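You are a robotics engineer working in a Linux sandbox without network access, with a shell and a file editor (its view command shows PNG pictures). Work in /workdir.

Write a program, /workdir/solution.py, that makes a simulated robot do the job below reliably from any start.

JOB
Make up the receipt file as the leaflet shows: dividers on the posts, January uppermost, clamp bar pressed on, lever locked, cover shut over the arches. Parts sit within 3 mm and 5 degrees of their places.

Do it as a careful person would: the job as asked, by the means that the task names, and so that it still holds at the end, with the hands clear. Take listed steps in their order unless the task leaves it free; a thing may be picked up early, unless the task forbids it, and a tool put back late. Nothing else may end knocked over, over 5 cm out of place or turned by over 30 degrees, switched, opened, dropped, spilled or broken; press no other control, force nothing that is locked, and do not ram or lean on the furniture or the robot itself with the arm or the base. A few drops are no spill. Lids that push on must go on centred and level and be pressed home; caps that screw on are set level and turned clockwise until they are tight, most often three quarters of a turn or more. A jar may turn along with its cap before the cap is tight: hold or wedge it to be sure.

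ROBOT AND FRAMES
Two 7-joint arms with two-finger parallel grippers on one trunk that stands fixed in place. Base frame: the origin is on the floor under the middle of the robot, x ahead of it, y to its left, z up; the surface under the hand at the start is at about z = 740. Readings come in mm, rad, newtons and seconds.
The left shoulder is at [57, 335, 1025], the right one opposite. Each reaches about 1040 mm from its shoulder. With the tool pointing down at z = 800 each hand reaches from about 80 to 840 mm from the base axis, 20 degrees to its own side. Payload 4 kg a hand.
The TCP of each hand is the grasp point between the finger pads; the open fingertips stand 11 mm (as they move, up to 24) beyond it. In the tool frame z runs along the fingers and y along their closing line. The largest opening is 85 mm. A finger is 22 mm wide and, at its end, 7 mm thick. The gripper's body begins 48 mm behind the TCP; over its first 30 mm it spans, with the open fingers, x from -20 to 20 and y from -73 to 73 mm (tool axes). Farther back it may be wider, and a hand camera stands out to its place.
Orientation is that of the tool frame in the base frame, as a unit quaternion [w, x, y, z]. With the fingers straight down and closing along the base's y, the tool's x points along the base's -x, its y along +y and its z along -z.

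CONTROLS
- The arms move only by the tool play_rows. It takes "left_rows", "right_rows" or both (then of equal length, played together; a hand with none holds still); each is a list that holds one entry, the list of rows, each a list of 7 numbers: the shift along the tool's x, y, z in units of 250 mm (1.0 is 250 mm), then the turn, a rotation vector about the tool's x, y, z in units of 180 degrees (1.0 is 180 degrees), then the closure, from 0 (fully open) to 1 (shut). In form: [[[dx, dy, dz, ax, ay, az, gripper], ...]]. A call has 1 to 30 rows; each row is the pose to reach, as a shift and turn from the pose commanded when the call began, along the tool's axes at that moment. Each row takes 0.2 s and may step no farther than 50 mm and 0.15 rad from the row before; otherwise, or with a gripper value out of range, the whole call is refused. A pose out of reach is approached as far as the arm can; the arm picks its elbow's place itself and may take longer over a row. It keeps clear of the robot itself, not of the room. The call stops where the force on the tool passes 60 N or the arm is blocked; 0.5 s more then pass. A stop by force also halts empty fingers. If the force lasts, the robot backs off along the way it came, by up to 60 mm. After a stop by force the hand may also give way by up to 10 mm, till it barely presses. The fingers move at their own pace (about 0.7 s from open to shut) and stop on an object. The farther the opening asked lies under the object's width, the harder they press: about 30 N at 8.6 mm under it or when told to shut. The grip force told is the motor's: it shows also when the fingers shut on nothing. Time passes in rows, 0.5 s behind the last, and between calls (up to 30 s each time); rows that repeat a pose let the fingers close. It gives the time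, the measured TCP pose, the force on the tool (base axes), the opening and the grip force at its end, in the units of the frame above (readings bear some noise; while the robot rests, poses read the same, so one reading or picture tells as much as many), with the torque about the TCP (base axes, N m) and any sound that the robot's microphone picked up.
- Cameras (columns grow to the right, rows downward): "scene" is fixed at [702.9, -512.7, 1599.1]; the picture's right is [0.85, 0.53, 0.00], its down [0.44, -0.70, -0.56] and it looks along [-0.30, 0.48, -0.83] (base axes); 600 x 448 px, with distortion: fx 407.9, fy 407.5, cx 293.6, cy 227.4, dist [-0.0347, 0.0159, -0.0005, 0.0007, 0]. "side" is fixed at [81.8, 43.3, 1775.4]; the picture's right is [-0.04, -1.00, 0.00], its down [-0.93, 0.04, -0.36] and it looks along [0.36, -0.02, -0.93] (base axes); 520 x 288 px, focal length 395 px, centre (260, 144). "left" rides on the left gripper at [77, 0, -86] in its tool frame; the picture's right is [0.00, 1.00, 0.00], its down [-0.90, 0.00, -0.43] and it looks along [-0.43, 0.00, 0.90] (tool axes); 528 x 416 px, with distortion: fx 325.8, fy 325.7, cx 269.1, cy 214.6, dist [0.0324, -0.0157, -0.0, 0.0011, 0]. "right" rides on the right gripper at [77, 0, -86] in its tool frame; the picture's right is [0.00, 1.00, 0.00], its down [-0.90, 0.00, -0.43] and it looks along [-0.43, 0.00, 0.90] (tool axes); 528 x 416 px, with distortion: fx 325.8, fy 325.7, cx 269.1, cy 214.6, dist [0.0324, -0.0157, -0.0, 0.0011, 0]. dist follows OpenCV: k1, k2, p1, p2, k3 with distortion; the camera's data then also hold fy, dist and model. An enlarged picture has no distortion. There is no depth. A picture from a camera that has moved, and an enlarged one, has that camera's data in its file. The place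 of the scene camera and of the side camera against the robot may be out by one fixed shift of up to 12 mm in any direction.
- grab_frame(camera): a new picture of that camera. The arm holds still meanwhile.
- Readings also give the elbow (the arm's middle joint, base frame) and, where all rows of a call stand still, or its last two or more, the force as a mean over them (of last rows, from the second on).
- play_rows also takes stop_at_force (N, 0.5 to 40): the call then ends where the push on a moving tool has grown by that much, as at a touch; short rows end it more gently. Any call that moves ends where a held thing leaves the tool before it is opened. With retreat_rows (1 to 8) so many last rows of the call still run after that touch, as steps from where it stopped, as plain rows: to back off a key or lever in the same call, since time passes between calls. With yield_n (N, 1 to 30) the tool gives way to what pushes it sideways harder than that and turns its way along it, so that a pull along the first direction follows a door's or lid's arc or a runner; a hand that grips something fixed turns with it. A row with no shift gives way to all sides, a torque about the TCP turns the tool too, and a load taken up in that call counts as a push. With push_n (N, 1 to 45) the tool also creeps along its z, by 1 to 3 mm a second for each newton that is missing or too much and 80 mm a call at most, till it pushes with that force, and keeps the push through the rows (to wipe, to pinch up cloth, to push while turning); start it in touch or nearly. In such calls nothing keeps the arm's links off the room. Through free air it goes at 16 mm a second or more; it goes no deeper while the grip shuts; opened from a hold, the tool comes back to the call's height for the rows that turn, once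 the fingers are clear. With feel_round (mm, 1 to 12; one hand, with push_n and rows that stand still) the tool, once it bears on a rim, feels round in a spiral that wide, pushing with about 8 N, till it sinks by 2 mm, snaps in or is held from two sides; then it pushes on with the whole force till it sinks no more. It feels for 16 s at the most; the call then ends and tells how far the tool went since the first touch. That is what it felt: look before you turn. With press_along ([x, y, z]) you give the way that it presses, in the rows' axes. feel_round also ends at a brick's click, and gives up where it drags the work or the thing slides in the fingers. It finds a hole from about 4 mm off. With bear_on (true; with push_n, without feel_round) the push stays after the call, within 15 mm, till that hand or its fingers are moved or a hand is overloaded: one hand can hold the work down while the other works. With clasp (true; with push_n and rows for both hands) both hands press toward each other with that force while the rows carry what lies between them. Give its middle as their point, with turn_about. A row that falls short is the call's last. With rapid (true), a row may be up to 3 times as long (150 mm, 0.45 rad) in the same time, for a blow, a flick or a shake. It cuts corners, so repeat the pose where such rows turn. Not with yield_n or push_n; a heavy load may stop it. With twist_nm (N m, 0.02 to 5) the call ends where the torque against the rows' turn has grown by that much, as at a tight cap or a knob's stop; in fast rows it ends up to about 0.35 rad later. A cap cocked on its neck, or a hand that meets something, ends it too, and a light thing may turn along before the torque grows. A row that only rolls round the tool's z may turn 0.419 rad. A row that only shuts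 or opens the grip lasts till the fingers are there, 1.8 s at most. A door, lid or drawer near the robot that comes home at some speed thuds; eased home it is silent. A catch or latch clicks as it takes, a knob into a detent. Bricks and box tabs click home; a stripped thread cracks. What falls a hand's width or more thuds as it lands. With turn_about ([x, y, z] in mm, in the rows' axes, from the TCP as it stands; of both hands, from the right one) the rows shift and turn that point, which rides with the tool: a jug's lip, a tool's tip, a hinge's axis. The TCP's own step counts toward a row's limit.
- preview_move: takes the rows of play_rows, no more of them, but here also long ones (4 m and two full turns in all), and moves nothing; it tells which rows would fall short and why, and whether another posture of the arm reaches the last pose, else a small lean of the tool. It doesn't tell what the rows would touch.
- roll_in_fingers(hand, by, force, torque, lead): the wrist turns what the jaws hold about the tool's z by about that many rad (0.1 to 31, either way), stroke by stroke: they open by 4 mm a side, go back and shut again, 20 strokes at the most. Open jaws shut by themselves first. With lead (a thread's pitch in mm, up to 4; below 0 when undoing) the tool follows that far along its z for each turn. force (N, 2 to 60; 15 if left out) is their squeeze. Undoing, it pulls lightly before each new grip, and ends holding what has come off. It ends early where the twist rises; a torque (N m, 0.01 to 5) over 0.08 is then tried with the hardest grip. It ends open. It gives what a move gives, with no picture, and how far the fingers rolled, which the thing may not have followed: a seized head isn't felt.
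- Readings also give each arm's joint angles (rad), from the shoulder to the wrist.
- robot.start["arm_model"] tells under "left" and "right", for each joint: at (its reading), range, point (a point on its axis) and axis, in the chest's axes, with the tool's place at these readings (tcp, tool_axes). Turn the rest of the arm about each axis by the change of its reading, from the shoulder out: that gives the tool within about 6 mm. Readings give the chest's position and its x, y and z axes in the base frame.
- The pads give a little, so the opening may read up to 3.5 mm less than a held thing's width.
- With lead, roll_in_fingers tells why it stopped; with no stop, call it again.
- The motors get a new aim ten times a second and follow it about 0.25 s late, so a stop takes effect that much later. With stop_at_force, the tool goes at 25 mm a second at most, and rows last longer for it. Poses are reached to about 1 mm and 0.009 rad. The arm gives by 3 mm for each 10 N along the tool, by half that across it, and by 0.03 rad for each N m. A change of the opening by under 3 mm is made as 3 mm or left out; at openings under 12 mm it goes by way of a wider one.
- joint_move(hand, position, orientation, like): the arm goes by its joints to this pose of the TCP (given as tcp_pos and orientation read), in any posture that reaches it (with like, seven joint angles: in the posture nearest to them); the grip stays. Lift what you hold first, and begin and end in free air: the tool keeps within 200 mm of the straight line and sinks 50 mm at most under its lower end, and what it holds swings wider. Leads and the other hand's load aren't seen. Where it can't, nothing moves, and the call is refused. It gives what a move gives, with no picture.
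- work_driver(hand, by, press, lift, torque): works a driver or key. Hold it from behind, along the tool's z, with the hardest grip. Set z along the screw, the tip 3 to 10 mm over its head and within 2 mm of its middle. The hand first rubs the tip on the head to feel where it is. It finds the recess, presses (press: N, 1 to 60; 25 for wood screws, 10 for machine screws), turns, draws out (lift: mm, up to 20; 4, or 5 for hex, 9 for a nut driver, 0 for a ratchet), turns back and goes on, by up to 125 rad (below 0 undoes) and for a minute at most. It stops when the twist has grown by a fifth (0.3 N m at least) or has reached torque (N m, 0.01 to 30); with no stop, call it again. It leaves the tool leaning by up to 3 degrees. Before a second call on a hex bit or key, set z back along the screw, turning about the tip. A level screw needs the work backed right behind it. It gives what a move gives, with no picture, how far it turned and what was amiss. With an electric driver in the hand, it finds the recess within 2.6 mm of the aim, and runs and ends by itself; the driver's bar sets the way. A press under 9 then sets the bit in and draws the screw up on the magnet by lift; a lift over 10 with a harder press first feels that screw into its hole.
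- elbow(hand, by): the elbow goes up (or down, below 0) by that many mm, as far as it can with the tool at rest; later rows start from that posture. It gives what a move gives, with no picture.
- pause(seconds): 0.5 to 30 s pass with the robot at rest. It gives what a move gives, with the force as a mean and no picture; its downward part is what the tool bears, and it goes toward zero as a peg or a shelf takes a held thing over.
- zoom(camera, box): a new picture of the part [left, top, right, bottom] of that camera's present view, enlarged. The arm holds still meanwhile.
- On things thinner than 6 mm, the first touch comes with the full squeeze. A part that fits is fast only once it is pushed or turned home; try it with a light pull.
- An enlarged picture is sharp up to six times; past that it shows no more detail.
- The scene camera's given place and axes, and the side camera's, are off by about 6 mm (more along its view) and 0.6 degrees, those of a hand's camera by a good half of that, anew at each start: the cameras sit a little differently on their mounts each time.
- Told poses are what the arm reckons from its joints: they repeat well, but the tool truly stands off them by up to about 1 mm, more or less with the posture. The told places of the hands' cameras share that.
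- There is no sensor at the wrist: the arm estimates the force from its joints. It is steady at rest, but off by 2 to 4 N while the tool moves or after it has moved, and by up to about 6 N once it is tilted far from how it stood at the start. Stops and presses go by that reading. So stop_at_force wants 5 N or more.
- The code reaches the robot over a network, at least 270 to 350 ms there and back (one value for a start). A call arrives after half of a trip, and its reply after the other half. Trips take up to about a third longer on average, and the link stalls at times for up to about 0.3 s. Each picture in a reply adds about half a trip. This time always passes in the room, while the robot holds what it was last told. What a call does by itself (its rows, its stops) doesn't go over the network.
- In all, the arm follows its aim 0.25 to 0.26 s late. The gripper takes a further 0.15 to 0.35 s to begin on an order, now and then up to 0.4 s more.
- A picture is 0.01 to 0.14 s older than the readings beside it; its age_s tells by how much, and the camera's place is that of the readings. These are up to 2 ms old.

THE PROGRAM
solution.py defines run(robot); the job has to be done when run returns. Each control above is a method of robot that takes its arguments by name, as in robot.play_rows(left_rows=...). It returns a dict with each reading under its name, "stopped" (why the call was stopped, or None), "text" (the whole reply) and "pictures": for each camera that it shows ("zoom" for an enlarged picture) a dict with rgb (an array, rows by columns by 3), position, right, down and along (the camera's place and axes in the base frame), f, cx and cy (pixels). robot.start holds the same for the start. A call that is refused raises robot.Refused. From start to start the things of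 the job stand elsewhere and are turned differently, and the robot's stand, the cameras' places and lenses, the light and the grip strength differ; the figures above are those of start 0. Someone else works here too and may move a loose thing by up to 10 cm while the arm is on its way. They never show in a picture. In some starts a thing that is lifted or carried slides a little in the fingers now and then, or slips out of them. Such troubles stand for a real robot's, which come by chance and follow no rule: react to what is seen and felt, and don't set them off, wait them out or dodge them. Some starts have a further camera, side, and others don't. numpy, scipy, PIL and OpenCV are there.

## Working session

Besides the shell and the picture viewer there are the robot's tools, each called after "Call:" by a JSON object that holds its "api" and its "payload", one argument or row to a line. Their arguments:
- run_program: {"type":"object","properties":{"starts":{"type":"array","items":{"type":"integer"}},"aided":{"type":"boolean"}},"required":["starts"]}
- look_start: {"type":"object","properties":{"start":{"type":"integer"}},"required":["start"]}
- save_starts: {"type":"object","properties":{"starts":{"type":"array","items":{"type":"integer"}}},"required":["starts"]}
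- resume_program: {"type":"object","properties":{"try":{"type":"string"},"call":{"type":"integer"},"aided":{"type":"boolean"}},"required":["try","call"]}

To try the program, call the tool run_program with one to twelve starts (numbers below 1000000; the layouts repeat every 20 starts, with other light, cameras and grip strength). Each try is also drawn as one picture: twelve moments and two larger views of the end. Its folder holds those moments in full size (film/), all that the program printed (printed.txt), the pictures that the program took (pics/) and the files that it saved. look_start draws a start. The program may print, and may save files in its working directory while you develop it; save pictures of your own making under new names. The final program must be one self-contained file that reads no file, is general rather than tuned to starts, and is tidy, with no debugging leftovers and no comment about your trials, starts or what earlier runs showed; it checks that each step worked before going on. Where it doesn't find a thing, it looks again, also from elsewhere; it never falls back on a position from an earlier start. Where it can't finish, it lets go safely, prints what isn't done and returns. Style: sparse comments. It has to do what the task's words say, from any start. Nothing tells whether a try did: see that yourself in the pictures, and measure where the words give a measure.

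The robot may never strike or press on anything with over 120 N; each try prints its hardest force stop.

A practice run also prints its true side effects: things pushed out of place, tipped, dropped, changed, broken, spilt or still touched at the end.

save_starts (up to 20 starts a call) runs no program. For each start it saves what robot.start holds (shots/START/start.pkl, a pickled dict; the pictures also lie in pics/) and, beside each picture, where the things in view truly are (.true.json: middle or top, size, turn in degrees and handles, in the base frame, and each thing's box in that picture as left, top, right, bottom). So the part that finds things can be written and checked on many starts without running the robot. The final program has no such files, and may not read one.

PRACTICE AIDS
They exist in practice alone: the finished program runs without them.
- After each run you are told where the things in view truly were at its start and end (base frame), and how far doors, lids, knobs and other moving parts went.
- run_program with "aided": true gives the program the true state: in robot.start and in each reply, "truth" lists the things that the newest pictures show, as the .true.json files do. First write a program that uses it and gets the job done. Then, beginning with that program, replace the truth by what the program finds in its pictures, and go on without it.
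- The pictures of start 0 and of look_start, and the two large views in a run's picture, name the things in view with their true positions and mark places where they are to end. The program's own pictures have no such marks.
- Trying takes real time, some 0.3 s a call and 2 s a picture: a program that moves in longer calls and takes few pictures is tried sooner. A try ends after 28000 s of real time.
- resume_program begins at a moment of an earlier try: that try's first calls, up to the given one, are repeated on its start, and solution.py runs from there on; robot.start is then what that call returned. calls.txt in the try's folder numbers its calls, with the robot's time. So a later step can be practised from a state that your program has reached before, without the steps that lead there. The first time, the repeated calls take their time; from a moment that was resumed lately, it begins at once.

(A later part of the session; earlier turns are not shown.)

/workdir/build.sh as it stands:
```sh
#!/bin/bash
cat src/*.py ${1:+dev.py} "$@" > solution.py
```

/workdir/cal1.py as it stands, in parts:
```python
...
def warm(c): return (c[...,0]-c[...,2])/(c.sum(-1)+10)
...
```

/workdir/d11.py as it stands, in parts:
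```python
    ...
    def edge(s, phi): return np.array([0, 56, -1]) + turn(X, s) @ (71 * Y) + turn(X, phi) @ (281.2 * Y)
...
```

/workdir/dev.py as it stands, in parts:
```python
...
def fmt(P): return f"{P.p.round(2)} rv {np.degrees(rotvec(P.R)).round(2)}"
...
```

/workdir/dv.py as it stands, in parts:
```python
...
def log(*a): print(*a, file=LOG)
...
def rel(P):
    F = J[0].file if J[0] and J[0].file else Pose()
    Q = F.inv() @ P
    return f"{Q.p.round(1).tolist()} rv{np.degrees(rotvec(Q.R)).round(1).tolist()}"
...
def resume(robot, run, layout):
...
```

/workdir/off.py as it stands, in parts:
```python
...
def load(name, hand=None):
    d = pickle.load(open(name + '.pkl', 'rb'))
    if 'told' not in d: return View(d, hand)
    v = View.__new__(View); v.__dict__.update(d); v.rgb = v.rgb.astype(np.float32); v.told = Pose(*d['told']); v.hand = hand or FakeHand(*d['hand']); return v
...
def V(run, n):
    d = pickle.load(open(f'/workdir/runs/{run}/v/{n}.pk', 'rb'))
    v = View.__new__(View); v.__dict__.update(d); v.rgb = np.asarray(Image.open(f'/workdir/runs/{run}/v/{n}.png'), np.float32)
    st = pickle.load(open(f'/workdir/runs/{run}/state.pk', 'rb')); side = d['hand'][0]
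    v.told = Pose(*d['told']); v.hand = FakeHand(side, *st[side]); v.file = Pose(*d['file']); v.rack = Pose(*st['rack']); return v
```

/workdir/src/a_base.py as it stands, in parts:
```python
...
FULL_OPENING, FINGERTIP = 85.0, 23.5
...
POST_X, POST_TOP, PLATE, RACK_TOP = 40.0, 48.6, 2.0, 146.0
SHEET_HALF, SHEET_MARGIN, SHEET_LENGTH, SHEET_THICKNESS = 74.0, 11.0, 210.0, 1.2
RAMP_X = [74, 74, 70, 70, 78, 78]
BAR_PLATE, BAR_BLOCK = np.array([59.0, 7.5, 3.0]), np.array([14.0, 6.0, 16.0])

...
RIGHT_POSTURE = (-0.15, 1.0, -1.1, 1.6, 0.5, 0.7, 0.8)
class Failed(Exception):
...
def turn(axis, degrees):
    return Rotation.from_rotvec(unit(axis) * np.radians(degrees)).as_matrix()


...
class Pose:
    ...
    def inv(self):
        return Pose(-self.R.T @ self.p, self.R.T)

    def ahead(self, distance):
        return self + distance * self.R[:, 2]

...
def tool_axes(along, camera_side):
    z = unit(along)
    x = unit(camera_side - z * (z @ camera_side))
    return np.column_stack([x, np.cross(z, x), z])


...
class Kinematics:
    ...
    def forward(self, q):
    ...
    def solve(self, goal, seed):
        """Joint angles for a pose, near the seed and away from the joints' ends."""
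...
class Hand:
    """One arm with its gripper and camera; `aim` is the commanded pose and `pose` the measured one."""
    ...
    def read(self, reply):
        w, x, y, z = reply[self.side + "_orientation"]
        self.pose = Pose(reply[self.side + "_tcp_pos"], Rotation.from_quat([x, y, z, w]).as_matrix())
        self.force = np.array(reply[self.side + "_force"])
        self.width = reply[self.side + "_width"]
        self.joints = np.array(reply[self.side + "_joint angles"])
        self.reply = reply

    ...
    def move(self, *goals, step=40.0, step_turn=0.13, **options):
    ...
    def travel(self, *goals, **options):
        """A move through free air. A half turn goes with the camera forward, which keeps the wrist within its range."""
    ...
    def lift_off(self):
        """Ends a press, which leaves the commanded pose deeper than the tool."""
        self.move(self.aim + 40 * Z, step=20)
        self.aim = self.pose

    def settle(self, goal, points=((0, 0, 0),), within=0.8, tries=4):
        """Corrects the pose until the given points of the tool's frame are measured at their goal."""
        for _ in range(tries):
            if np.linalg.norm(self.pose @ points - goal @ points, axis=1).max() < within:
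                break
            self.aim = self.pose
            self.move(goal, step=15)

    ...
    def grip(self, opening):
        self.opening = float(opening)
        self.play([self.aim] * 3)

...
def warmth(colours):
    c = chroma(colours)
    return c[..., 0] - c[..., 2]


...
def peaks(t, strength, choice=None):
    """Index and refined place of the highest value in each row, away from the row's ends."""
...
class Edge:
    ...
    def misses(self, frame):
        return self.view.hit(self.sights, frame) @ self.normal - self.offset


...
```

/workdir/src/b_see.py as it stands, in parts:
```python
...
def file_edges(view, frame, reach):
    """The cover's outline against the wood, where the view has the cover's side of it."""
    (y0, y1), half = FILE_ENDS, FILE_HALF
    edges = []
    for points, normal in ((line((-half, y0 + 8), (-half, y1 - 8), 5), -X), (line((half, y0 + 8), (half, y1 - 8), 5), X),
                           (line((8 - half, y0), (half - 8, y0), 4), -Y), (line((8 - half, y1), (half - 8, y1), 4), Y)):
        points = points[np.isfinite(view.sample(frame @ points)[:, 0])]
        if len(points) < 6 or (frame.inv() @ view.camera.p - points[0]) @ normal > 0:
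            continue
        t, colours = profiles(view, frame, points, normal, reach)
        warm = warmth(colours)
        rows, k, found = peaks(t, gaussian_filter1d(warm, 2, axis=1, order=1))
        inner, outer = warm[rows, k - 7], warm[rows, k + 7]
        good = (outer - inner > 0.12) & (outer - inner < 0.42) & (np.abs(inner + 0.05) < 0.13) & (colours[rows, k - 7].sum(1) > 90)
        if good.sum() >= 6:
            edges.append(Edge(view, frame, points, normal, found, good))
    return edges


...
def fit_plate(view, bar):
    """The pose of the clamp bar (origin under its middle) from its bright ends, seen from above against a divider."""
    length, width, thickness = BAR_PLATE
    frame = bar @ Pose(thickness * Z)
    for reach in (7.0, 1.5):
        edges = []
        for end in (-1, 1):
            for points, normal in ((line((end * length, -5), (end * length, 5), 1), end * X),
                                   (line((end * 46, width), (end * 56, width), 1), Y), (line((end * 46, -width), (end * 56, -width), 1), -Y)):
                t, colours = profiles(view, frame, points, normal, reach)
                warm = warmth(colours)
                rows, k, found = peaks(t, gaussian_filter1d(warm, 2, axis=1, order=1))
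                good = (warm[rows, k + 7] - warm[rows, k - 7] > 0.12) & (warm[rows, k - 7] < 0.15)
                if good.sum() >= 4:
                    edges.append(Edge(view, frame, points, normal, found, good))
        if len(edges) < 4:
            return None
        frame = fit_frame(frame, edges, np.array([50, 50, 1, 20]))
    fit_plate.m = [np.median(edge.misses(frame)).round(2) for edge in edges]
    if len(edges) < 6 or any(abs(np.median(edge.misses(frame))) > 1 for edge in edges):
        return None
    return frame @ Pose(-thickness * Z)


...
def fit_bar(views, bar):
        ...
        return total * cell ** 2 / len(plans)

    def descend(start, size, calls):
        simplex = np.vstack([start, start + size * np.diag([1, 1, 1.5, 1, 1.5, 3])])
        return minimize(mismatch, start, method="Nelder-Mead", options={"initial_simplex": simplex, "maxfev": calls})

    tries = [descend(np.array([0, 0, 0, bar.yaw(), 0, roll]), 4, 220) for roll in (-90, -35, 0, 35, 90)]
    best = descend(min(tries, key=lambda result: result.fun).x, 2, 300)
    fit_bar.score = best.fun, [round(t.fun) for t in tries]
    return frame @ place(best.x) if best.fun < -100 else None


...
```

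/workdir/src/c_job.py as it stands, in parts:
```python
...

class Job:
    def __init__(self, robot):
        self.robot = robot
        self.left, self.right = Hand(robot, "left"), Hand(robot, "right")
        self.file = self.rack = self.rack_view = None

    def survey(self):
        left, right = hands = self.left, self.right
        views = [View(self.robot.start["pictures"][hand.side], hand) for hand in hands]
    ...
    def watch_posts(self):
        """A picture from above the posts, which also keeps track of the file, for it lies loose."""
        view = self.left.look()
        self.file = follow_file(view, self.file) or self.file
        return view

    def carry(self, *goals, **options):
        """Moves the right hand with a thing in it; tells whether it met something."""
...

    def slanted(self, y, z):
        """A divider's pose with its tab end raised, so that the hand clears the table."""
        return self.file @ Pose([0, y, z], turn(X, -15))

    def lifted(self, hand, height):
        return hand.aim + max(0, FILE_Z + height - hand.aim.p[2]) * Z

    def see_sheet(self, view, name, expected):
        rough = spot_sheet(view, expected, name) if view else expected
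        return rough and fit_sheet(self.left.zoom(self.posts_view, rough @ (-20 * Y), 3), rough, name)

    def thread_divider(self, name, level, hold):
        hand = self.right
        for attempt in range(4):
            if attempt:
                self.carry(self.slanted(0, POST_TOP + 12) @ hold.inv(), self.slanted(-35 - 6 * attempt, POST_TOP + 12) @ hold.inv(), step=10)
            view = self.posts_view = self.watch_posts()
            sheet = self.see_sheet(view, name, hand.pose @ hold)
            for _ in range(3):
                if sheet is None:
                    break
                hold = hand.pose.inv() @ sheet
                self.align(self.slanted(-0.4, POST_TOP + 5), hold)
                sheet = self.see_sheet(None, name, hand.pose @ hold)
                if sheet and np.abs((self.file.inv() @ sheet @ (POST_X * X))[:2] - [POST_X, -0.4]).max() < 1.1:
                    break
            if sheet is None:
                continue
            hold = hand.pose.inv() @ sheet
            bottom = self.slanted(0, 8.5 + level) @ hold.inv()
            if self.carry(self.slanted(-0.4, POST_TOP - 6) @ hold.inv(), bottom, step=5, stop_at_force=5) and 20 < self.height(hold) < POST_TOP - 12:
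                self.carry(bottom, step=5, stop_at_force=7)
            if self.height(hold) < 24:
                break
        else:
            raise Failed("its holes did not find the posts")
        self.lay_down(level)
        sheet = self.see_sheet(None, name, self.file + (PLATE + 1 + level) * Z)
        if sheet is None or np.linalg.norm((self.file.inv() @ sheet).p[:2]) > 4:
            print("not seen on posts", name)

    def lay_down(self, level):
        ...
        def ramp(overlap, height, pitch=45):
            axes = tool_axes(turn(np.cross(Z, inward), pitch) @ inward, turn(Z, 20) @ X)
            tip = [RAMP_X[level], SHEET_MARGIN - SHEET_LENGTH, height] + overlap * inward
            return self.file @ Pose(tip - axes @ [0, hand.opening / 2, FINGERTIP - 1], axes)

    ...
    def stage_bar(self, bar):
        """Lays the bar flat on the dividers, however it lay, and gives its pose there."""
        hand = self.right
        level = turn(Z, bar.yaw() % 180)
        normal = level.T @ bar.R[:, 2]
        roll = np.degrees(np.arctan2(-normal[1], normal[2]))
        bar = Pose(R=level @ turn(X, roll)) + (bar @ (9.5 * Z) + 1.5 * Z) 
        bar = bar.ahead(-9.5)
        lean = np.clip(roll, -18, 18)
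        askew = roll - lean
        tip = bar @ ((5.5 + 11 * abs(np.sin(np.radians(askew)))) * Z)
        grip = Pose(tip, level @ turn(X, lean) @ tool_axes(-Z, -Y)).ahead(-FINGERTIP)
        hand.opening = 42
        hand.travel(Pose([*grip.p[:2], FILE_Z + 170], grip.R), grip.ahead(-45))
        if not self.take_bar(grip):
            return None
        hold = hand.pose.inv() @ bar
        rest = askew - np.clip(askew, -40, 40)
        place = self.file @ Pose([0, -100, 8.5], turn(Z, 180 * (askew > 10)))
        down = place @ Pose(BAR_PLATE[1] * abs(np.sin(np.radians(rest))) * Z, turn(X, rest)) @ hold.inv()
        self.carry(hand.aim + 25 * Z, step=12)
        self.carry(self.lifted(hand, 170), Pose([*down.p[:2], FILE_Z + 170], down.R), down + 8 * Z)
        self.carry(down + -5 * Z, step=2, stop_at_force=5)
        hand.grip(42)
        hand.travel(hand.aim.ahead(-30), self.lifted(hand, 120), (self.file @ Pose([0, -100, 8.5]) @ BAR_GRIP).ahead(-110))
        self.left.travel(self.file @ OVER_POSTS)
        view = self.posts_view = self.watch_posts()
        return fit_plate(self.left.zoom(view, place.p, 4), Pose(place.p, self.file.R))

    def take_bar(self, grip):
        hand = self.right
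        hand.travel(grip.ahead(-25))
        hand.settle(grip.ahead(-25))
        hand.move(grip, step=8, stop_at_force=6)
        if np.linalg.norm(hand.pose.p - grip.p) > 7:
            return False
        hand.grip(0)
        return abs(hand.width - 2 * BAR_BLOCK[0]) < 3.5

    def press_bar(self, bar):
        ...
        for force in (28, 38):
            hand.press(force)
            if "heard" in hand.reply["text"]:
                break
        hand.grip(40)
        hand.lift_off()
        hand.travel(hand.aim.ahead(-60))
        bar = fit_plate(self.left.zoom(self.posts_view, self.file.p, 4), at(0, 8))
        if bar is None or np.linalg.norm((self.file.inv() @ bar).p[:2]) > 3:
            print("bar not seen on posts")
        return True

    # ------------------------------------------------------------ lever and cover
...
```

View /workdir/tmp/m.png

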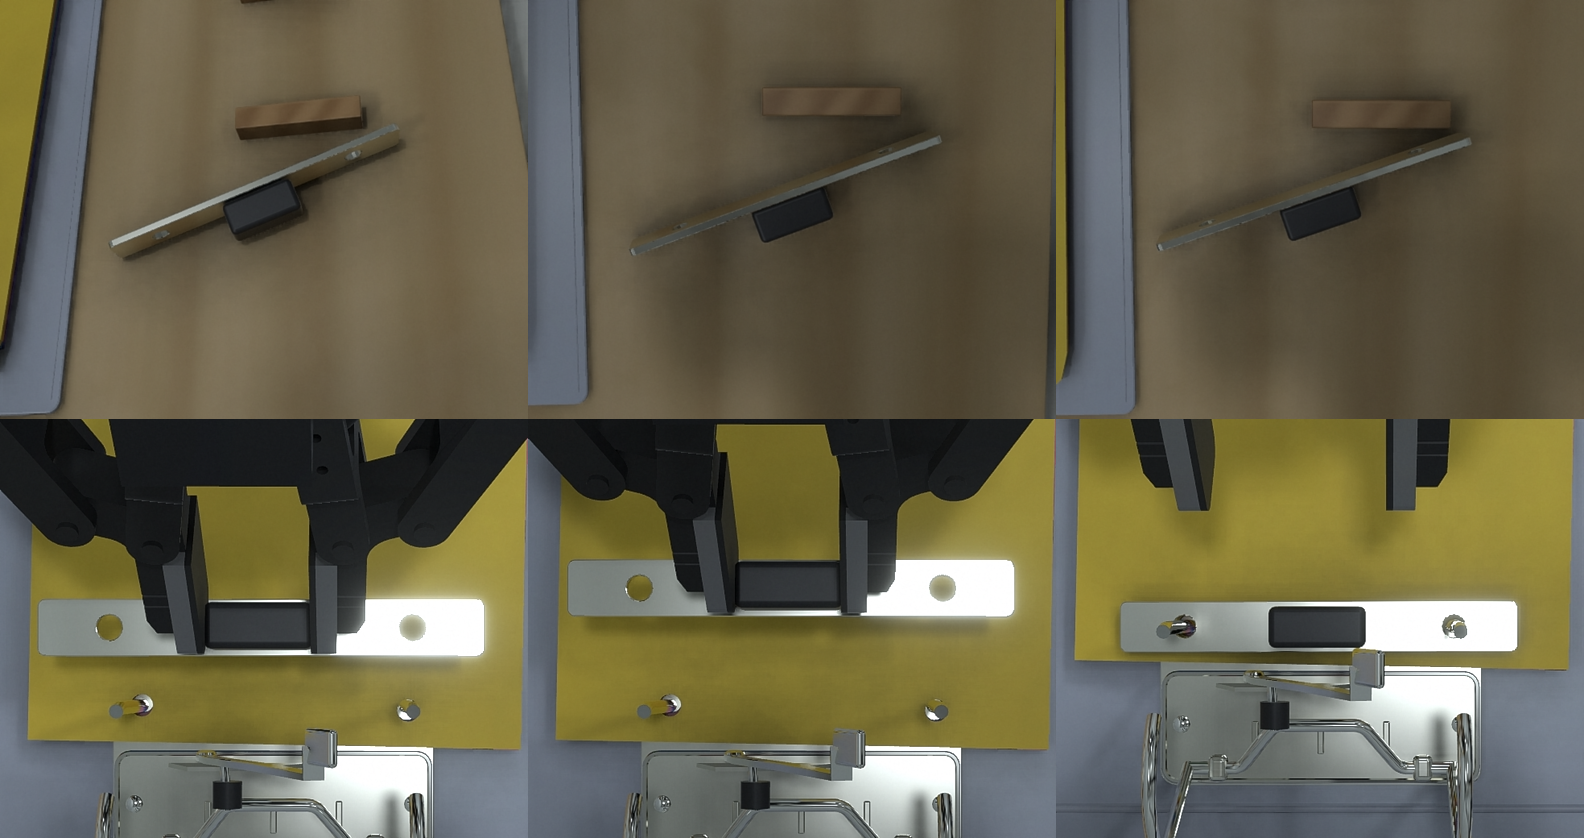

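```bash
cd /workdir && python - <<'EOF'
s=open('src/b_see.py').read()
s=s.replace('''                warm = warmth(colours)
                rows, k, found = peaks(t, gaussian_filter1d(warm, 2, axis=1, order=1))
                good = (warm[rows, k + 7] - warm[rows, k - 7] > 0.12) & (warm[rows, k - 7] < 0.15)
''','''                yellow = colours @ [0.5, 0.5, -1]
                rows, k, found = peaks(t, gaussian_filter1d(yellow, 2, axis=1, order=1))
                inner, outer = yellow[rows, k - 7], yellow[rows, k + 7]
                good = (outer - inner > 15) & (inner < 0.5 * outer)
''')
s=s.replace("from its bright ends, seen from above against a divider","from its ends, seen from above against the yellow divider")
s=s.replace("fit_plate.m = [np.median(edge.misses(frame)).round(2) for edge in edges]","fit_plate.m = [float(np.median(edge.misses(frame)).round(2)) for edge in edges]")
s=s.replace("fit_bar.score = best.fun,","fit_bar.score = round(best.fun),")
s=s.replace("best.fun < -100","best.fun < -70")
open('src/b_see.py','w').write(s)

s=open('src/a_base.py').read()
s=s.replace("\nRAMP_X = [74, 74, 70, 70, 78, 78]","")
open('src/a_base.py','w').write(s)

s=open('src/c_job.py').read()
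s=s.replace("[RAMP_X[level], SHEET_MARGIN","[SHEET_HALF + 5, SHEET_MARGIN")
s=s.replace('''    def slanted(self, y, z):
        """A divider's pose with its tab end raised, so that the hand clears the table."""
        return self.file @ Pose([0, y, z], turn(X, -15))
''','''    def slanted(self, y, z, yaw=0):
        """A divider's pose with its tab end raised, so that the hand clears the table."""
        return self.file @ Pose([0, y, z], turn(Z, yaw) @ turn(X, -15))
''')
s=s.replace('''            bottom = self.slanted(0, 8.5 + level) @ hold.inv()
            if self.carry(self.slanted(-0.4, POST_TOP - 6) @ hold.inv(), bottom,''','''            # the slight turn makes up for the drag of the finger that lays it down
            bottom = self.slanted(0, 8.5 + level, 1.2) @ hold.inv()
            if self.carry(self.slanted(-0.4, POST_TOP - 6) @ hold.inv(), self.slanted(0, 25) @ hold.inv(), bottom,''')
s=s.replace('''        sheet = self.see_sheet(None, name, self.file + (PLATE + 1 + level) * Z)
        if sheet is None or np.linalg.norm((self.file.inv() @ sheet).p[:2]) > 4:
            print("not seen on posts", name)
''','''        self.square_divider(name, level)

    def square_divider(self, name, level):
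        """The holes have play: where the divider lies askew, the side of the fingers pushes it straight."""
        hand = self.right
        for _ in range(3):
            view = self.posts_view = self.watch_posts()
            sheet = self.see_sheet(None, name, self.file + (PLATE + SHEET_THICKNESS * (level + 1)) * Z)
            if sheet is None or np.linalg.norm((self.file.inv() @ sheet).p[:2]) > 4:
                raise Failed("it is not seen lying on the posts")
            off, y, _ = self.file.inv() @ sheet @ [0, SHEET_MARGIN - SHEET_LENGTH / 2, 0]
            if abs(off) < NUDGE:
                return

            def finger(gap, z):
                return self.file @ Pose([np.sign(off) * (SHEET_HALF + 11 + gap), y - 20, z + FINGERTIP], tool_axes(-Z, X))

            low = max(SHEET_THICKNESS * level - 1.5, 0.6)
            hand.opening = 0
            hand.travel(self.lifted(hand, 80), finger(9, 60), finger(9, 12))
            hand.move(finger(9, low), step=4, stop_at_force=5)
            hand.settle(finger(7, low), within=0.6)
            hand.move(finger(0, low), step=2, stop_at_force=5)
            hand.travel(finger(6, low + 1), finger(6, 60), finger(6, 60) + self.file.R @ [0, -130, 30], step=20)
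''')
s=s.replace('''        bar = Pose(R=level @ turn(X, roll)) + (bar @ (9.5 * Z) + 1.5 * Z) 
        bar = bar.ahead(-9.5)
''','''        on_its_side = abs(roll) > 70
        if on_its_side:
            roll = np.copysign(96, roll)
        bar = Pose(bar @ (9.5 * Z) + 1.5 * Z, level @ turn(X, roll)).ahead(-9.5)
''')
s=s.replace("        if not self.take_bar(grip):\n            return None\n        hold = hand.pose.inv() @ bar\n        rest","        if not self.take_bar(grip, 8 * on_its_side):\n            return None\n        hold = hand.pose.inv() @ bar\n        rest")
s=s.replace('''    def take_bar(self, grip):
        hand = self.right
''','''    def take_bar(self, grip, deeper=0):
        """Closes on the ends of the block, at most so much deeper than planned where the fingertips find room."""
        hand = self.right
''')
s=s.replace('''        hand.move(grip, step=8, stop_at_force=6)
        if np.linalg.norm(hand.pose.p - grip.p) > 7:
            return False
''','''        if hand.move(grip.ahead(deeper), step=5, stop_at_force=6):
            if (grip.inv() @ hand.pose).p[2] < -6:
                return False
            hand.move(hand.aim.ahead(-1.5))
''')
s=s.replace('''        if bar is None or np.linalg.norm((self.file.inv() @ bar).p[:2]) > 3:
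            print("bar not seen on posts")
        return True
''','''        if bar is None or np.linalg.norm((self.file.inv() @ bar).p[:2]) > 3:
            raise Failed("it is not seen lying on the posts")
        return True
''')
s=s.replace("class Job:","NUDGE = 1.7\nclass Job:")
open('src/c_job.py','w').write(s)
EOF
cat > t9.py <<'EOF'
from off import *
for run,items in (('027_start4',((56,-100,8.5),(58,-22,53.5),(60,-27,53.5),(62,-32,53.5),(64,-37,53.5),(65,0,8))),('025_start0',((52,-100,8.5),(54,-22,53.5)))):
    for n,y,z in items:
        v=V(run,n); B=fit_plate(v,v.file@Pose([0,y,z])); print(run,n,B and fmt(v.file.inv()@B),fit_plate.m)
EOF
python t9.py; sed 's/NUDGE = 1.7/NUDGE = 1.0/' -i src/c_job.py; ./build.sh dv.py
```

```text
027_start4 56 [   0.4  -100.31    7.32] rv [ 0.    0.   -0.13] [-0.0, -0.03, -0.03, -0.0, -0.05, -0.05]
027_start4 58 [  0.3  -21.87  52.33] rv [ 0.    0.   -0.08] [-0.04, 0.16, 0.13, -0.04, 0.14, 0.11]
027_start4 60 [ -0.09 -27.09  52.76] rv [ 0.  0. -0.] [-0.05, 0.09, 0.1, -0.04, 0.1, 0.09]
027_start4 62 [ -0.21 -32.35  52.33] rv [ 0.    0.   -0.13] [-0.03, 0.18, 0.17, -0.04, 0.01, 0.02]
027_start4 64 [  0.09 -37.1   52.52] rv [ 0.    0.   -0.12] [-0.04, 0.21, 0.18, -0.04, -0.0, -0.01]
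027_start4 65 [-0.1  -0.64  9.35] rv [0.  0.  0.2] [0.01, 0.15, 0.15, 0.01, 0.06, 0.06]
025_start0 52 [   1.22 -100.99    7.52] rv [0.   0.   0.39] [-0.0, -0.05, -0.06, -0.0, -0.04, -0.03]
025_start0 54 [ -0.14 -22.28  52.29] rv [0.  0.  0.4] [-0.05, 0.11, 0.1, -0.02, 0.08, 0.08]
```

Call:
{"api": "run_program", "payload": {
  "starts": [8,15],
  "aided": true
}}

```text
start 8: the program ran to its end; ended at 156 s after 86 calls; force stops 0; side effects: none; picture: runs/028_start8/film.png
truly, at the start (base frame, mm): purple divider middle [485.0, 130.0, 822.0], turned -90.0 degrees; blue divider middle [551.0, 40.0, 822.0], turned -90.0 degrees; green divider middle [507.0, 100.0, 822.0], turned -90.0 degrees; pink divider middle [573.0, 10.0, 822.0], turned -90.0 degrees; orange divider middle [463.0, 160.0, 822.0], turned -90.0 degrees; yellow divider middle [529.0, 70.0, 822.0], turned -90.0 degrees; clamp bar middle [545.0, -175.0, 764.0], turned 163.0 degrees; receipt file lever middle [333.0, -106.0, 812.0], turned to 68.0 degrees (shut 0.0, open 68.0); receipt file leaflet middle [730.0, -281.0, 873.0], turned -88.0 degrees; receipt file arches middle [332.0, -77.0, 787.0], turned to 24.0 degrees (shut 0.0, open 25.0); filing board middle [415.0, -30.0, 758.0], turned -90.0 degrees; receipt file middle [332.0, -207.0, 774.0], turned -90.0 degrees; receipt file front board middle [332.0, 148.0, 749.0], turned to -0.0 degrees (shut 101.0, open 0.0); receipt file spine middle [336.0, -30.0, 749.0], turned to 0.0 degrees (shut 90.0, open 0.0); receipt file upper eyelet spring middle [334.0, 45.0, 750.0], slid to 0.0 (shut 0.0, open 2.0)
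truly, at the end (base frame, mm): purple divider middle [332.0, -223.0, 752.0], turned -90.0 degrees; blue divider middle [331.0, -221.0, 753.0], turned -90.0 degrees; green divider middle [330.0, -221.0, 754.0], turned -91.0 degrees; pink divider middle [573.0, 10.0, 822.0], turned -90.0 degrees; orange divider middle [463.0, 160.0, 822.0], turned -90.0 degrees; yellow divider middle [529.0, 70.0, 822.0], turned -90.0 degrees; clamp bar middle [545.0, -175.0, 764.0], turned 163.0 degrees; receipt file lever middle [333.0, -106.0, 812.0], turned to 68.0 degrees (shut 0.0, open 68.0); receipt file arches middle [332.0, -77.0, 787.0], turned to 24.0 degrees (shut 0.0, open 25.0); receipt file middle [332.0, -207.0, 774.0], turned -90.0 degrees; receipt file spine middle [336.0, -30.0, 749.0], turned to 0.0 degrees (shut 90.0, open 0.0); filing board middle [415.0, -30.0, 758.0], turned -90.0 degrees; receipt file front board middle [332.0, 148.0, 749.0], turned to -0.0 degrees (shut 101.0, open 0.0)
truly, parts that move: receipt file lever turns from 0 (shut) to 68 (open) degrees: 68 at the start, 68 to 68 on the way, 68 at the end; receipt file arches turns from 0 (shut) to 25 (open) degrees: 24 at the start, 24 to 24 on the way, 24 at the end; receipt file front board turns from 101 (shut) to 0 (open) degrees: -0 at the start, -0 to -0 on the way, -0 at the end; receipt file spine turns from 90 (shut) to 0 (open) degrees: 0 at the start, 0 to 0 on the way, 0 at the end; receipt file upper eyelet spring slides from 0 (shut) to 2 (open) mm: 0 at the start, 0 to 0 on the way, 0 at the end; receipt file lower eyelet spring slides from 0 (shut) to 2 (open) mm: -0 at the start, -0 to -0 on the way, -0 at the end
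Could not put the green divider on the posts: the right arm did not get through (out of reach). Not done: put the green divider on the posts; put the pink divider on the posts; put the orange divider on the posts; put the yellow divider on the posts; press the clamp bar on; lock the lever; shut the cover

start 15: the program ran to its end; ended at 157 s after 95 calls; force stops 0; side effects: none; picture: runs/028_start15/film.png
truly, at the start (base frame, mm): purple divider middle [535.0, 130.0, 822.0], turned -90.0 degrees; blue divider middle [601.0, 40.0, 822.0], turned -90.0 degrees; green divider middle [557.0, 100.0, 822.0], turned -90.0 degrees; pink divider middle [623.0, 10.0, 822.0], turned -90.0 degrees; orange divider middle [513.0, 160.0, 822.0], turned -90.0 degrees; yellow divider middle [579.0, 70.0, 822.0], turned -90.0 degrees; clamp bar middle [474.0, 58.0, 759.0], turned -14.0 degrees; receipt file lever middle [383.0, -106.0, 812.0], turned to 68.0 degrees (shut 0.0, open 68.0); receipt file arches middle [382.0, -77.0, 787.0], turned to 24.0 degrees (shut 0.0, open 25.0); receipt file middle [382.0, -207.0, 774.0], turned -90.0 degrees; receipt file front board middle [382.0, 148.0, 749.0], turned to -0.0 degrees (shut 101.0, open 0.0); receipt file spine middle [386.0, -30.0, 749.0], turned to 0.0 degrees (shut 90.0, open 0.0); filing board middle [465.0, -30.0, 758.0], turned -90.0 degrees; receipt file lower eyelet spring middle [380.0, 45.0, 750.0], slid to -0.0 (shut 0.0, open 2.0); receipt file leaflet middle [774.0, -280.0, 873.0], turned -91.0 degrees
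truly, at the end (base frame, mm): purple divider middle [382.0, -220.0, 752.0], turned -90.0 degrees; blue divider middle [381.0, -220.0, 753.0], turned -90.0 degrees; green divider middle [372.0, -273.0, 754.0], turned -89.0 degrees; pink divider middle [623.0, 10.0, 822.0], turned -90.0 degrees; orange divider middle [513.0, 160.0, 822.0], turned -90.0 degrees; yellow divider middle [579.0, 70.0, 822.0], turned -90.0 degrees; clamp bar middle [474.0, 58.0, 759.0], turned -14.0 degrees; receipt file lever middle [383.0, -106.0, 812.0], turned to 68.0 degrees (shut 0.0, open 68.0); receipt file arches middle [382.0, -77.0, 787.0], turned to 24.0 degrees (shut 0.0, open 25.0); filing board middle [465.0, -30.0, 758.0], turned -90.0 degrees; receipt file spine middle [386.0, -30.0, 749.0], turned to 0.0 degrees (shut 90.0, open 0.0); receipt file middle [382.0, -207.0, 774.0], turned -90.0 degrees; receipt file front board middle [382.0, 148.0, 749.0], turned to -0.0 degrees (shut 101.0, open 0.0); receipt file leaflet middle [774.0, -280.0, 873.0], turned -91.0 degrees
truly, parts that move: receipt file lever turns from 0 (shut) to 68 (open) degrees: 68 at the start, 68 to 68 on the way, 68 at the end; receipt file arches turns from 0 (shut) to 25 (open) degrees: 24 at the start, 24 to 24 on the way, 24 at the end; receipt file front board turns from 101 (shut) to 0 (open) degrees: -0 at the start, -0 to -0 on the way, -0 at the end; receipt file spine turns from 90 (shut) to 0 (open) degrees: 0 at the start, 0 to 0 on the way, 0 at the end; receipt file lower eyelet spring slides from 0 (shut) to 2 (open) mm: -0 at the start, -0 to -0 on the way, -0 at the end
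Could not put the green divider on the posts: it could not be taken from the rack. Not done: put the green divider on the posts; put the pink divider on the posts; put the orange divider on the posts; put the yellow divider on the posts; press the clamp bar on; lock the lever; shut the cover
```

```bash
cd /workdir && cat > lg.sh <<'EOF'
#!/bin/bash
# lg.sh run 'start pattern' nlines width
awk "/$2/{p=1} p" runs/$1/log.txt | grep -v TRUTH | sed 's/stopped in row \([0-9]*\) ([a-z]* hand): the force on the tool changed.*/touch r\1/; s/, /,/g; s/\.0\b//g; s/rv\[0,0,/rv[/g' | cut -c1-${4:-170} | head -${3:-40}
EOF
chmod +x lg.sh; grep -h -A0 "fit_sheet.*\[0.0, 0.0, [0-9.]*\] rv\[0.0, 0.0, -\?0.0\]" runs/028_start*/log.txt | sed 's/.*\] \([a-z]*\) .*->/\1/'; ./lg.sh 028_start8 "DONE file_divider blue" 60 | tail -14; echo; ./lg.sh 028_start15 "DONE file_divider blue" 30 260; ./lg.sh 028_start15 "DONE survey" 90 | grep -A8 square | head -24
```

```text
purple [-0.8, 0.4, 1.8] rv[0.0, 0.0, -0.3]  
--
purple [0.1, 0.5, 1.7] rv[0.0, 0.0, -0.1]  
--
blue [-0.7, 0.6, 3.6] rv[0.0, 0.0, -0.2]  
--
purple [0.4, -1.7, 1.7] rv[0.0, 0.0, -0.0]  
--
blue [-0.3, 0.2, 3.8] rv[0.0, 0.0, -0.2]  
--
green [-0.7, -0.2, 3.9] rv[0.0, 0.0, -0.7]  
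127.7 r thread_divider:790 [79.3,-184.4,103.8] d [-0.6,-0.3,-0.2] F [-0.1,3.7,2.5] w 1.3   
   fit_sheet v [26] green [0,-0.4,53.5] rv[-14.9,-0,-0.2] -> [-0.2,-0.2,53.2] rv[-14.9,-0,-0.2]  
131.4 r thread_divider:799 [83.4,-182.5,61] d [-0.5,0.1,-0.2] F [0.2,2.6,4.2] w 1.3   
133.2 r lay_down:841 [83.4,-182.5,61] d [-0.4,0.1,-0.1] F [-1.3,2.2,3.5] w 14.1   
135.5 r lay_down:842 [78.1,-196.5,45.3] d [-1.1,-0.4,0.5] F [-1.2,2.8,3] w 14.1   
139.5 r lay_down:845 [85.4,-216.5,33.7] d [-0.8,-0.7,0.2] F [-0.4,1.2,2.4] w 32   
140.9 r lay_down:846 [95,-243.1,62] d [-0.9,-0.6,-0] F [-0.4,1,2.2] w 32   
   follow_file v [27] -> [-0,-0.2,-0] rv[-0]  
   fit_sheet v [28] green [0,0,5.6] rv[0] -> [-0.7,-0.2,3.9] rv[-0.7]  
145.4 r square_divider:825 [-94,-114.2,35.5] d [5.4,-3.5,48.3] F [0.9,0.5,0.9] w 0 STOP  right hand out of reach,approached as far as the arm can: row 8 (row 8: joint 4 a
EXC file_divider Failed('the right arm did not get through (out of reach)')
DONE file_divider green
154.1 r let_go:1072 [-88.6,-117.7,250] d [-0.4,-0.7,-0.3] F [0.9,1.4,0.1] w 0   
155.3 l let_go:1072 [-18.8,21.2,289.2] d [-0.2,-0.2,-0.2] F [-1.2,1.5,-2.5] w 85.1   

DONE file_divider blue
   find_divider v [6] green -> [173,333.1,146] rv[-0] 33.715816 
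125.2 r draw_divider:747 [173,88.8,207.4] d [1,0.5,-1] F [-4.2,-0.8,0.7] w 11.8   
   find_divider v [25] green -> [172.6,333.1,146] rv[-0] 45.546543 
127.7 r draw_divider:752 [172.6,88.8,167.4] d [-0.5,0.4,-0.6] F [-1.4,1.4,0.4] w 11.8   
129 r draw_divider:753 [172.6,88.8,167.4] d [0.6,-0.8,0.2] F [-1.2,1.8,-0.3] w 11.8   
130.2 r draw_divider:753 [172.6,88.8,167.4] d [-0,0.2,-0.3] F [-1.2,1.7,-0.3] w 11.8   
133 r draw_divider:754 [172.6,131.1,152] d [-0.6,1,-0.5] F [-1.7,0.1,1.2] w 11.8   
135.2 r draw_divider:756 [172.6,131.1,152] d [-0.2,0.8,-0.3] F [-0.7,0.3,1.3] w 1.1   
136.8 r draw_divider:762 [172.6,131.1,192] d [-0.1,0.2,-0.7] F [-2.8,1.5,0.5] w 1.1   
142.3 r draw_divider:765 [79.7,-218.9,109.5] d [-0.3,1.6,-1.6] F [-3.1,3.6,1.6] w 0 STOP stopped in row 25 (right hand): the held thing left the tool; the commanded pose is now the measured one 
143.7 r draw_divider:765 [79.4,-217.2,107.9] d [0.1,0,0] F [-2.5,3,1.8] w 0   
145.3 r file_divider:730 [79.4,-217.2,187.9] d [-0.2,0.2,0.2] F [-3,1.3,0.8] w 11.8   
149.2 r draw_divider:740 [185.8,156,264.7] d [-0.5,-0.1,0.1] F [-1.2,0.6,2.6] w 84.7   
   find_divider v [26] green -> None 2.4288893e-06 
151.3 r draw_divider:740 [185.8,156,264.7] d [-0.6,0,0.1] F [-1.1,0.7,2.4] w 84.7   
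   find_divider v [27] green -> None 2.4288893e-06 
153.3 r draw_divider:740 [185.8,156,264.7] d [-0.6,0,0.1] F [-1.2,0.8,2.4] w 84.7   
   find_divider v [28] green -> None 2.4288893e-06 
EXC file_divider Failed('it could not be taken from the rack')
DONE file_divider green
156 r let_go:1072 [185.8,156,264.7] d [-0.5,0,0.1] F [-1.1,0.7,2.4] w 84.7   
157.2 l let_go:1072 [-19.9,19.7,289.2] d [0,0,0.1] F [2,1,1.4] w 85.1   
57.6 r square_divider:825 [-94,-113.6,35.5] d [0.4,0.9,-0.1] F [0,0.4,0.6] w 0   
59.2 r square_divider:826 [-94,-113.6,24.1] d [0.1,0.6,0.5] F [-0.4,0.2,1.5] w 0   
60.4 r square_divider:827 [-92,-113.6,24.1] d [-0.9,-0.5,0.5] F [-2.5,1.3,4] w 0   
61.6 r square_divider:827 [-92,-113.6,24.1] d [-0.4,-0.3,0.5] F [-2.6,-1.1,4] w 0   
62.8 r square_divider:827 [-92,-113.6,24.1] d [-0.4,-0.3,0.5] F [-3.4,-1.3,7.1] w 0   
64 r square_divider:827 [-92,-113.6,24.1] d [-0.4,-0.3,0.4] F [-3.5,-1.4,7.4] w 0   
65.8 r square_divider:828 [-85,-113.6,24.1] d [-0.8,-0.3,0.6] F [-5.5,-0.7,7.9] w 0   
69 r square_divider:829 [-91,-243.6,113.5] d [0.6,-0,-2.7] F [0.2,2.5,1.1] w 0   
   follow_file v [14] -> [0.3,0.1,0] rv[0]  
   fit_sheet v [15] purple [0,0,3.2] rv[0] -> [0.1,0.5,1.7] rv[-0.1]  
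DONE file_divider purple
   find_divider v [6] blue -> [216,271,146] rv[0.2] 48.31763 
75.7 r draw_divider:747 [216,26.7,207.4] d [1.4,-1.7,0] F [-3,0.1,2.1] w 11.8   
   find_divider v [17] blue -> [216.4,275,146] rv[0.2] 57.96591 
78.2 r draw_divider:752 [217.1,30.7,167.4] d [1.5,-2.1,0.2] F [-3.2,0.9,1.8] w 11.8   
79.4 r draw_divider:753 [217.1,30.7,167.4] d [0.1,-0.2,0.5] F [-3.2,0.1,1.6] w 11.8   
```

```bash
cd /workdir
grep -E " 14[01]\.[0-9] s" runs/028_start8/calls.txt
cat > r1.py <<'EOF'

def run(robot):
    job = resume(robot, '028_start8', 8); hand = job.right; job.posts_view = job.watch_posts()
    def show(tag):
        s = job.see_sheet(None, 'green', job.file + 5 * Z); job.watch_posts()
        T = {t['name']: t for t in robot.grab_frame(camera='left')['truth']}
        print(tag, s and rel(s), rel(job.file), [(T[n]['centre'][:2], T[n]['yaw']) for n in ('purple divider', 'blue divider', 'green divider', 'receipt file')])
    show('before')
    for dx, dy, deep in ((3.5, 0, 1.0), (5, 0, 1.0), (-5, 0, 2.0), (0, -2, 0.5)):
        touch = job.file @ Pose([40, -170, 4], tool_axes(turn(X, 20) @ -Z, -Y)).ahead(-FINGERTIP)
        hand.opening = 0
        hand.travel(job.lifted(hand, 80), touch + 40 * Z, touch + 9 * Z)
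        hand.move(touch + -6 * Z, step=3, stop_at_force=5); f0 = hand.force
        hand.move(hand.aim + -deep * Z); f1 = hand.force
        hand.move(hand.aim + [dx, dy, 0], step=2); print(f0, f1, hand.force)
        hand.travel(hand.aim + 10 * Z, touch + [0, -60, 50])
        show(f'{dx} {dy} {deep}')
EOF
./build.sh dv.py r1.py
```

```text
79 140.9 s play_rows
80 141.2 s grab_frame
81 141.8 s zoom
```

Call:
{"api": "resume_program", "payload": {
  "try": "028_start8",
  "call": 79,
  "aided": true
}}

```text
start 8: the program ran to its end; ended at 185 s after 37 calls; force stops 0; side effects: none; picture: runs/029_start8/film.png
truly, at the start (base frame, mm): purple divider middle [485.0, 130.0, 822.0], turned -90.0 degrees; blue divider middle [551.0, 40.0, 822.0], turned -90.0 degrees; green divider middle [507.0, 100.0, 822.0], turned -90.0 degrees; pink divider middle [573.0, 10.0, 822.0], turned -90.0 degrees; orange divider middle [463.0, 160.0, 822.0], turned -90.0 degrees; yellow divider middle [529.0, 70.0, 822.0], turned -90.0 degrees; clamp bar middle [545.0, -175.0, 764.0], turned 163.0 degrees; receipt file lever middle [333.0, -106.0, 812.0], turned to 68.0 degrees (shut 0.0, open 68.0); receipt file leaflet middle [730.0, -281.0, 873.0], turned -88.0 degrees; receipt file arches middle [332.0, -77.0, 787.0], turned to 24.0 degrees (shut 0.0, open 25.0); filing board middle [415.0, -30.0, 758.0], turned -90.0 degrees; receipt file middle [332.0, -207.0, 774.0], turned -90.0 degrees; receipt file front board middle [332.0, 148.0, 749.0], turned to -0.0 degrees (shut 101.0, open 0.0); receipt file spine middle [336.0, -30.0, 749.0], turned to 0.0 degrees (shut 90.0, open 0.0); receipt file upper eyelet spring middle [334.0, 45.0, 750.0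], slid to 0.0 (shut 0.0, open 2.0)
truly, at the end (base frame, mm): purple divider middle [332.0, -223.0, 752.0], turned -90.0 degrees; blue divider middle [331.0, -221.0, 753.0], turned -90.0 degrees; green divider middle [332.0, -223.0, 754.0], turned -90.0 degrees; pink divider middle [573.0, 10.0, 822.0], turned -90.0 degrees; orange divider middle [463.0, 160.0, 822.0], turned -90.0 degrees; yellow divider middle [529.0, 70.0, 822.0], turned -90.0 degrees; clamp bar middle [545.0, -175.0, 764.0], turned 163.0 degrees; receipt file middle [332.0, -207.0, 774.0], turned -90.0 degrees; receipt file lever middle [333.0, -106.0, 812.0], turned to 68.0 degrees (shut 0.0, open 68.0); receipt file arches middle [332.0, -77.0, 787.0], turned to 24.0 degrees (shut 0.0, open 25.0); receipt file spine middle [336.0, -30.0, 749.0], turned to 0.0 degrees (shut 90.0, open 0.0); filing board middle [415.0, -30.0, 758.0], turned -90.0 degrees; receipt file leaflet middle [730.0, -281.0, 873.0], turned -88.0 degrees; receipt file front board middle [332.0, 148.0, 749.0], turned to -0.0 degrees (shut 101.0, open 0.0)
truly, parts that move: receipt file lever turns from 0 (shut) to 68 (open) degrees: 68 at the start, 68 to 68 on the way, 68 at the end; receipt file arches turns from 0 (shut) to 25 (open) degrees: 24 at the start, 24 to 24 on the way, 24 at the end; receipt file front board turns from 101 (shut) to 0 (open) degrees: -0 at the start, -0 to -0 on the way, -0 at the end; receipt file spine turns from 90 (shut) to 0 (open) degrees: 0 at the start, 0 to 0 on the way, 0 at the end; receipt file upper eyelet spring slides from 0 (shut) to 2 (open) mm: 0 at the start, 0 to 0 on the way, 0 at the end
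before [-0.6, -0.1, 4.1] rv[0.0, 0.0, -0.7] [0.0, 0.0, 0.0] rv[0.0, 0.0, 0.0] [([332.0, -223.0], -90.0), ([331.0, -221.0], -90.0), ([330.0, -221.0], -91.0), ([332.0, -207.0], -90.0)]
[0.  1.9 2.2] [-0.2  2.1  4.3] [-1.4  1.3  3.7]
3.5 0 1.0 [0.7, -0.7, 4.5] rv[0.0, 0.0, -0.2] [0.0, 0.0, 0.0] rv[0.0, 0.0, 0.0] [([334.0, -223.0], -90.0), ([332.0, -221.0], -90.0), ([332.0, -222.0], -90.0), ([332.0, -207.0], -90.0)]
[-0.9  0.5  1.9] [-0.9  0.8  3.6] [-2.5  2.9  4.3]
5 0 1.0 [1.4, -0.8, 4.0] rv[0.0, 0.0, 0.7] [0.0, 0.0, 0.0] rv[0.0, 0.0, 0.0] [([335.0, -222.0], -89.0), ([334.0, -220.0], -89.0), ([335.0, -222.0], -89.0), ([332.0, -207.0], -90.0)]
[-0.3  2.6  1.6] [-0.6  2.9  5.5] [2.7 2.1 4.6]
-5 0 2.0 [0.2, -0.5, 3.9] rv[0.0, 0.0, -0.3] [0.0, 0.0, 0.0] rv[0.0, 0.0, 0.0] [([332.0, -222.0], -90.0), ([331.0, -220.0], -90.0), ([332.0, -222.0], -90.0), ([332.0, -207.0], -90.0)]
[-0.5  1.1  1.9] [-0.6  1.4  3.8] [1.2 3.  4.2]
0 -2 0.5 [0.2, -1.2, 4.2] rv[0.0, 0.0, -0.4] [0.0, 0.0, 0.0] rv[0.0, 0.0, 0.0] [([332.0, -223.0], -90.0), ([331.0, -221.0], -90.0), ([332.0, -223.0], -90.0), ([332.0, -207.0], -90.0)]
```

```bash
cd /workdir && cat > t8.py <<'EOF'
from off import *
st=pickle.load(open('shots/6/start.pkl','rb'))
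K=Kinematics(st,'right')
def chk(goal,seed=RIGHT_POSTURE):
    q=K.solve(goal,seed); t=K.forward(q)[0]
    m=np.minimum(q-K.limits[:,0],K.limits[:,1]-q)
    return f'err {np.linalg.norm(t.p-goal.p):.0f} q4 {q[3]:.2f} m {m.min():.2f}@{m.argmin()+1}'
if __name__=='__main__':
  for fx,fy in ((332,-222),(332,-122),(332,-22)):
    F=Pose([fx,fy,750]); print(fx,fy)
    for lean in (0,20,30):
        A=turn(Y,lean)@tool_axes(-Z,X)
        print('  ',lean,*[chk(F@Pose([-83,-114,z]-A@[11,0,23.5],A)) for z in (0,60)],sep=' | ')
    print('   bar', chk(F@Pose([0,-100,37],tool_axes(-Z,-Y))), chk(F@Pose([0,-100,170],tool_axes(-Z,-Y))))
EOF
python t8.py; python - <<'EOF'
import json,glob
for n in range(20):
    for f in glob.glob(f'/workdir/shots/{n}/pics/*scene*.true.json'):
        T=json.load(open(f)); T=T if isinstance(T,list) else T.get('things',T)
        d={t['name']:t for t in T}
        print(n,d['receipt file']['centre'][:2],end='; ')
EOF
```

```text
332 -222
   | 0 | err 128 q4 2.50 m 0.03@4 | err 66 q4 2.50 m 0.03@4
   | 20 | err 0 q4 2.36 m 0.17@4 | err 0 q4 2.31 m 0.23@4
   | 30 | err 0 q4 2.19 m 0.34@4 | err 0 q4 2.16 m 0.37@4
   bar err 0 q4 2.38 m 0.03@7 err 0 q4 2.20 m 0.03@7
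332 -122
   | 0 | err 85 q4 2.50 m 0.03@4 | err 30 q4 2.50 m 0.03@4
   | 20 | err 0 q4 2.31 m 0.22@4 | err 0 q4 2.26 m 0.27@4
   | 30 | err 0 q4 2.15 m 0.38@4 | err 0 q4 2.12 m 0.41@4
   bar err 0 q4 2.32 m 0.14@7 err 0 q4 2.14 m 0.13@7
332 -22
   | 0 | err 0 q4 2.45 m 0.08@4 | err 0 q4 2.38 m 0.15@4
   | 20 | err 0 q4 2.17 m 0.36@4 | err 0 q4 2.12 m 0.41@4
   | 30 | err 0 q4 2.02 m 0.51@4 | err 0 q4 1.99 m 0.54@4
   bar err 0 q4 2.16 m 0.26@7 err 0 q4 2.00 m 0.19@7
0 [382.0, -107.0]; 1 [382.0, -157.0]; 2 [332.0, -207.0]; 3 [382.0, -157.0]; 4 [432.0, -157.0]; 5 [382.0, -257.0]; 6 [382.0, -307.0]; 7 [432.0, -157.0]; 8 [332.0, -207.0]; 9 [382.0, -157.0]; 10 [332.0, -257.0]; 11 [382.0, -157.0]; 12 [382.0, -207.0]; 13 [332.0, -107.0]; 14 [332.0, -257.0]; 15 [382.0, -207.0]; 16 [432.0, -157.0]; 17 [432.0, -207.0]; 18 [382.0, -157.0]; 19 [332.0, -157.0]; 
```

```bash
cd /workdir && python - <<'EOF'
s=open('src/c_job.py').read()
s=s.replace('''            def finger(gap, z):
                return self.file @ Pose([np.sign(off) * (SHEET_HALF + 11 + gap), y - 20, z + FINGERTIP], tool_axes(-Z, X))

            low = max(SHEET_THICKNESS * level - 1.5, 0.6)
''','''            side = np.sign(off)
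            # on the near side the arm reaches down only with the tool leaning
            axes = turn(Y, 22 if side < 0 else -3) @ tool_axes(-Z, X)

            def finger(gap, z):
                return self.file @ Pose([side * (SHEET_HALF + gap), y - 20, z] - axes @ [-11 * side, 0, FINGERTIP], axes)

            low = max(SHEET_THICKNESS * level - 0.5, 1)
''')
s=s.replace('''            hand.settle(finger(7, low), within=0.6)
''','')
s=s.replace("finger(9, 60), finger(9, 12))\n            hand.move(finger(9, low), step=4, stop_at_force=5)","finger(9, 60), finger(9, low + 6))\n            hand.settle(finger(9, low + 6))\n            hand.move(finger(9, low), step=3, stop_at_force=5)")
s=s.replace("NUDGE = 1.0","NUDGE = 1.7").replace("[SHEET_HALF + 5, SHEET_MARGIN","[SHEET_HALF + 6.5, SHEET_MARGIN").replace("8.5 + level, 1.2)","8.5 + level, 1.3)")
open('src/c_job.py','w').write(s)
EOF
./build.sh dv.py
```

```text
(no output)
```

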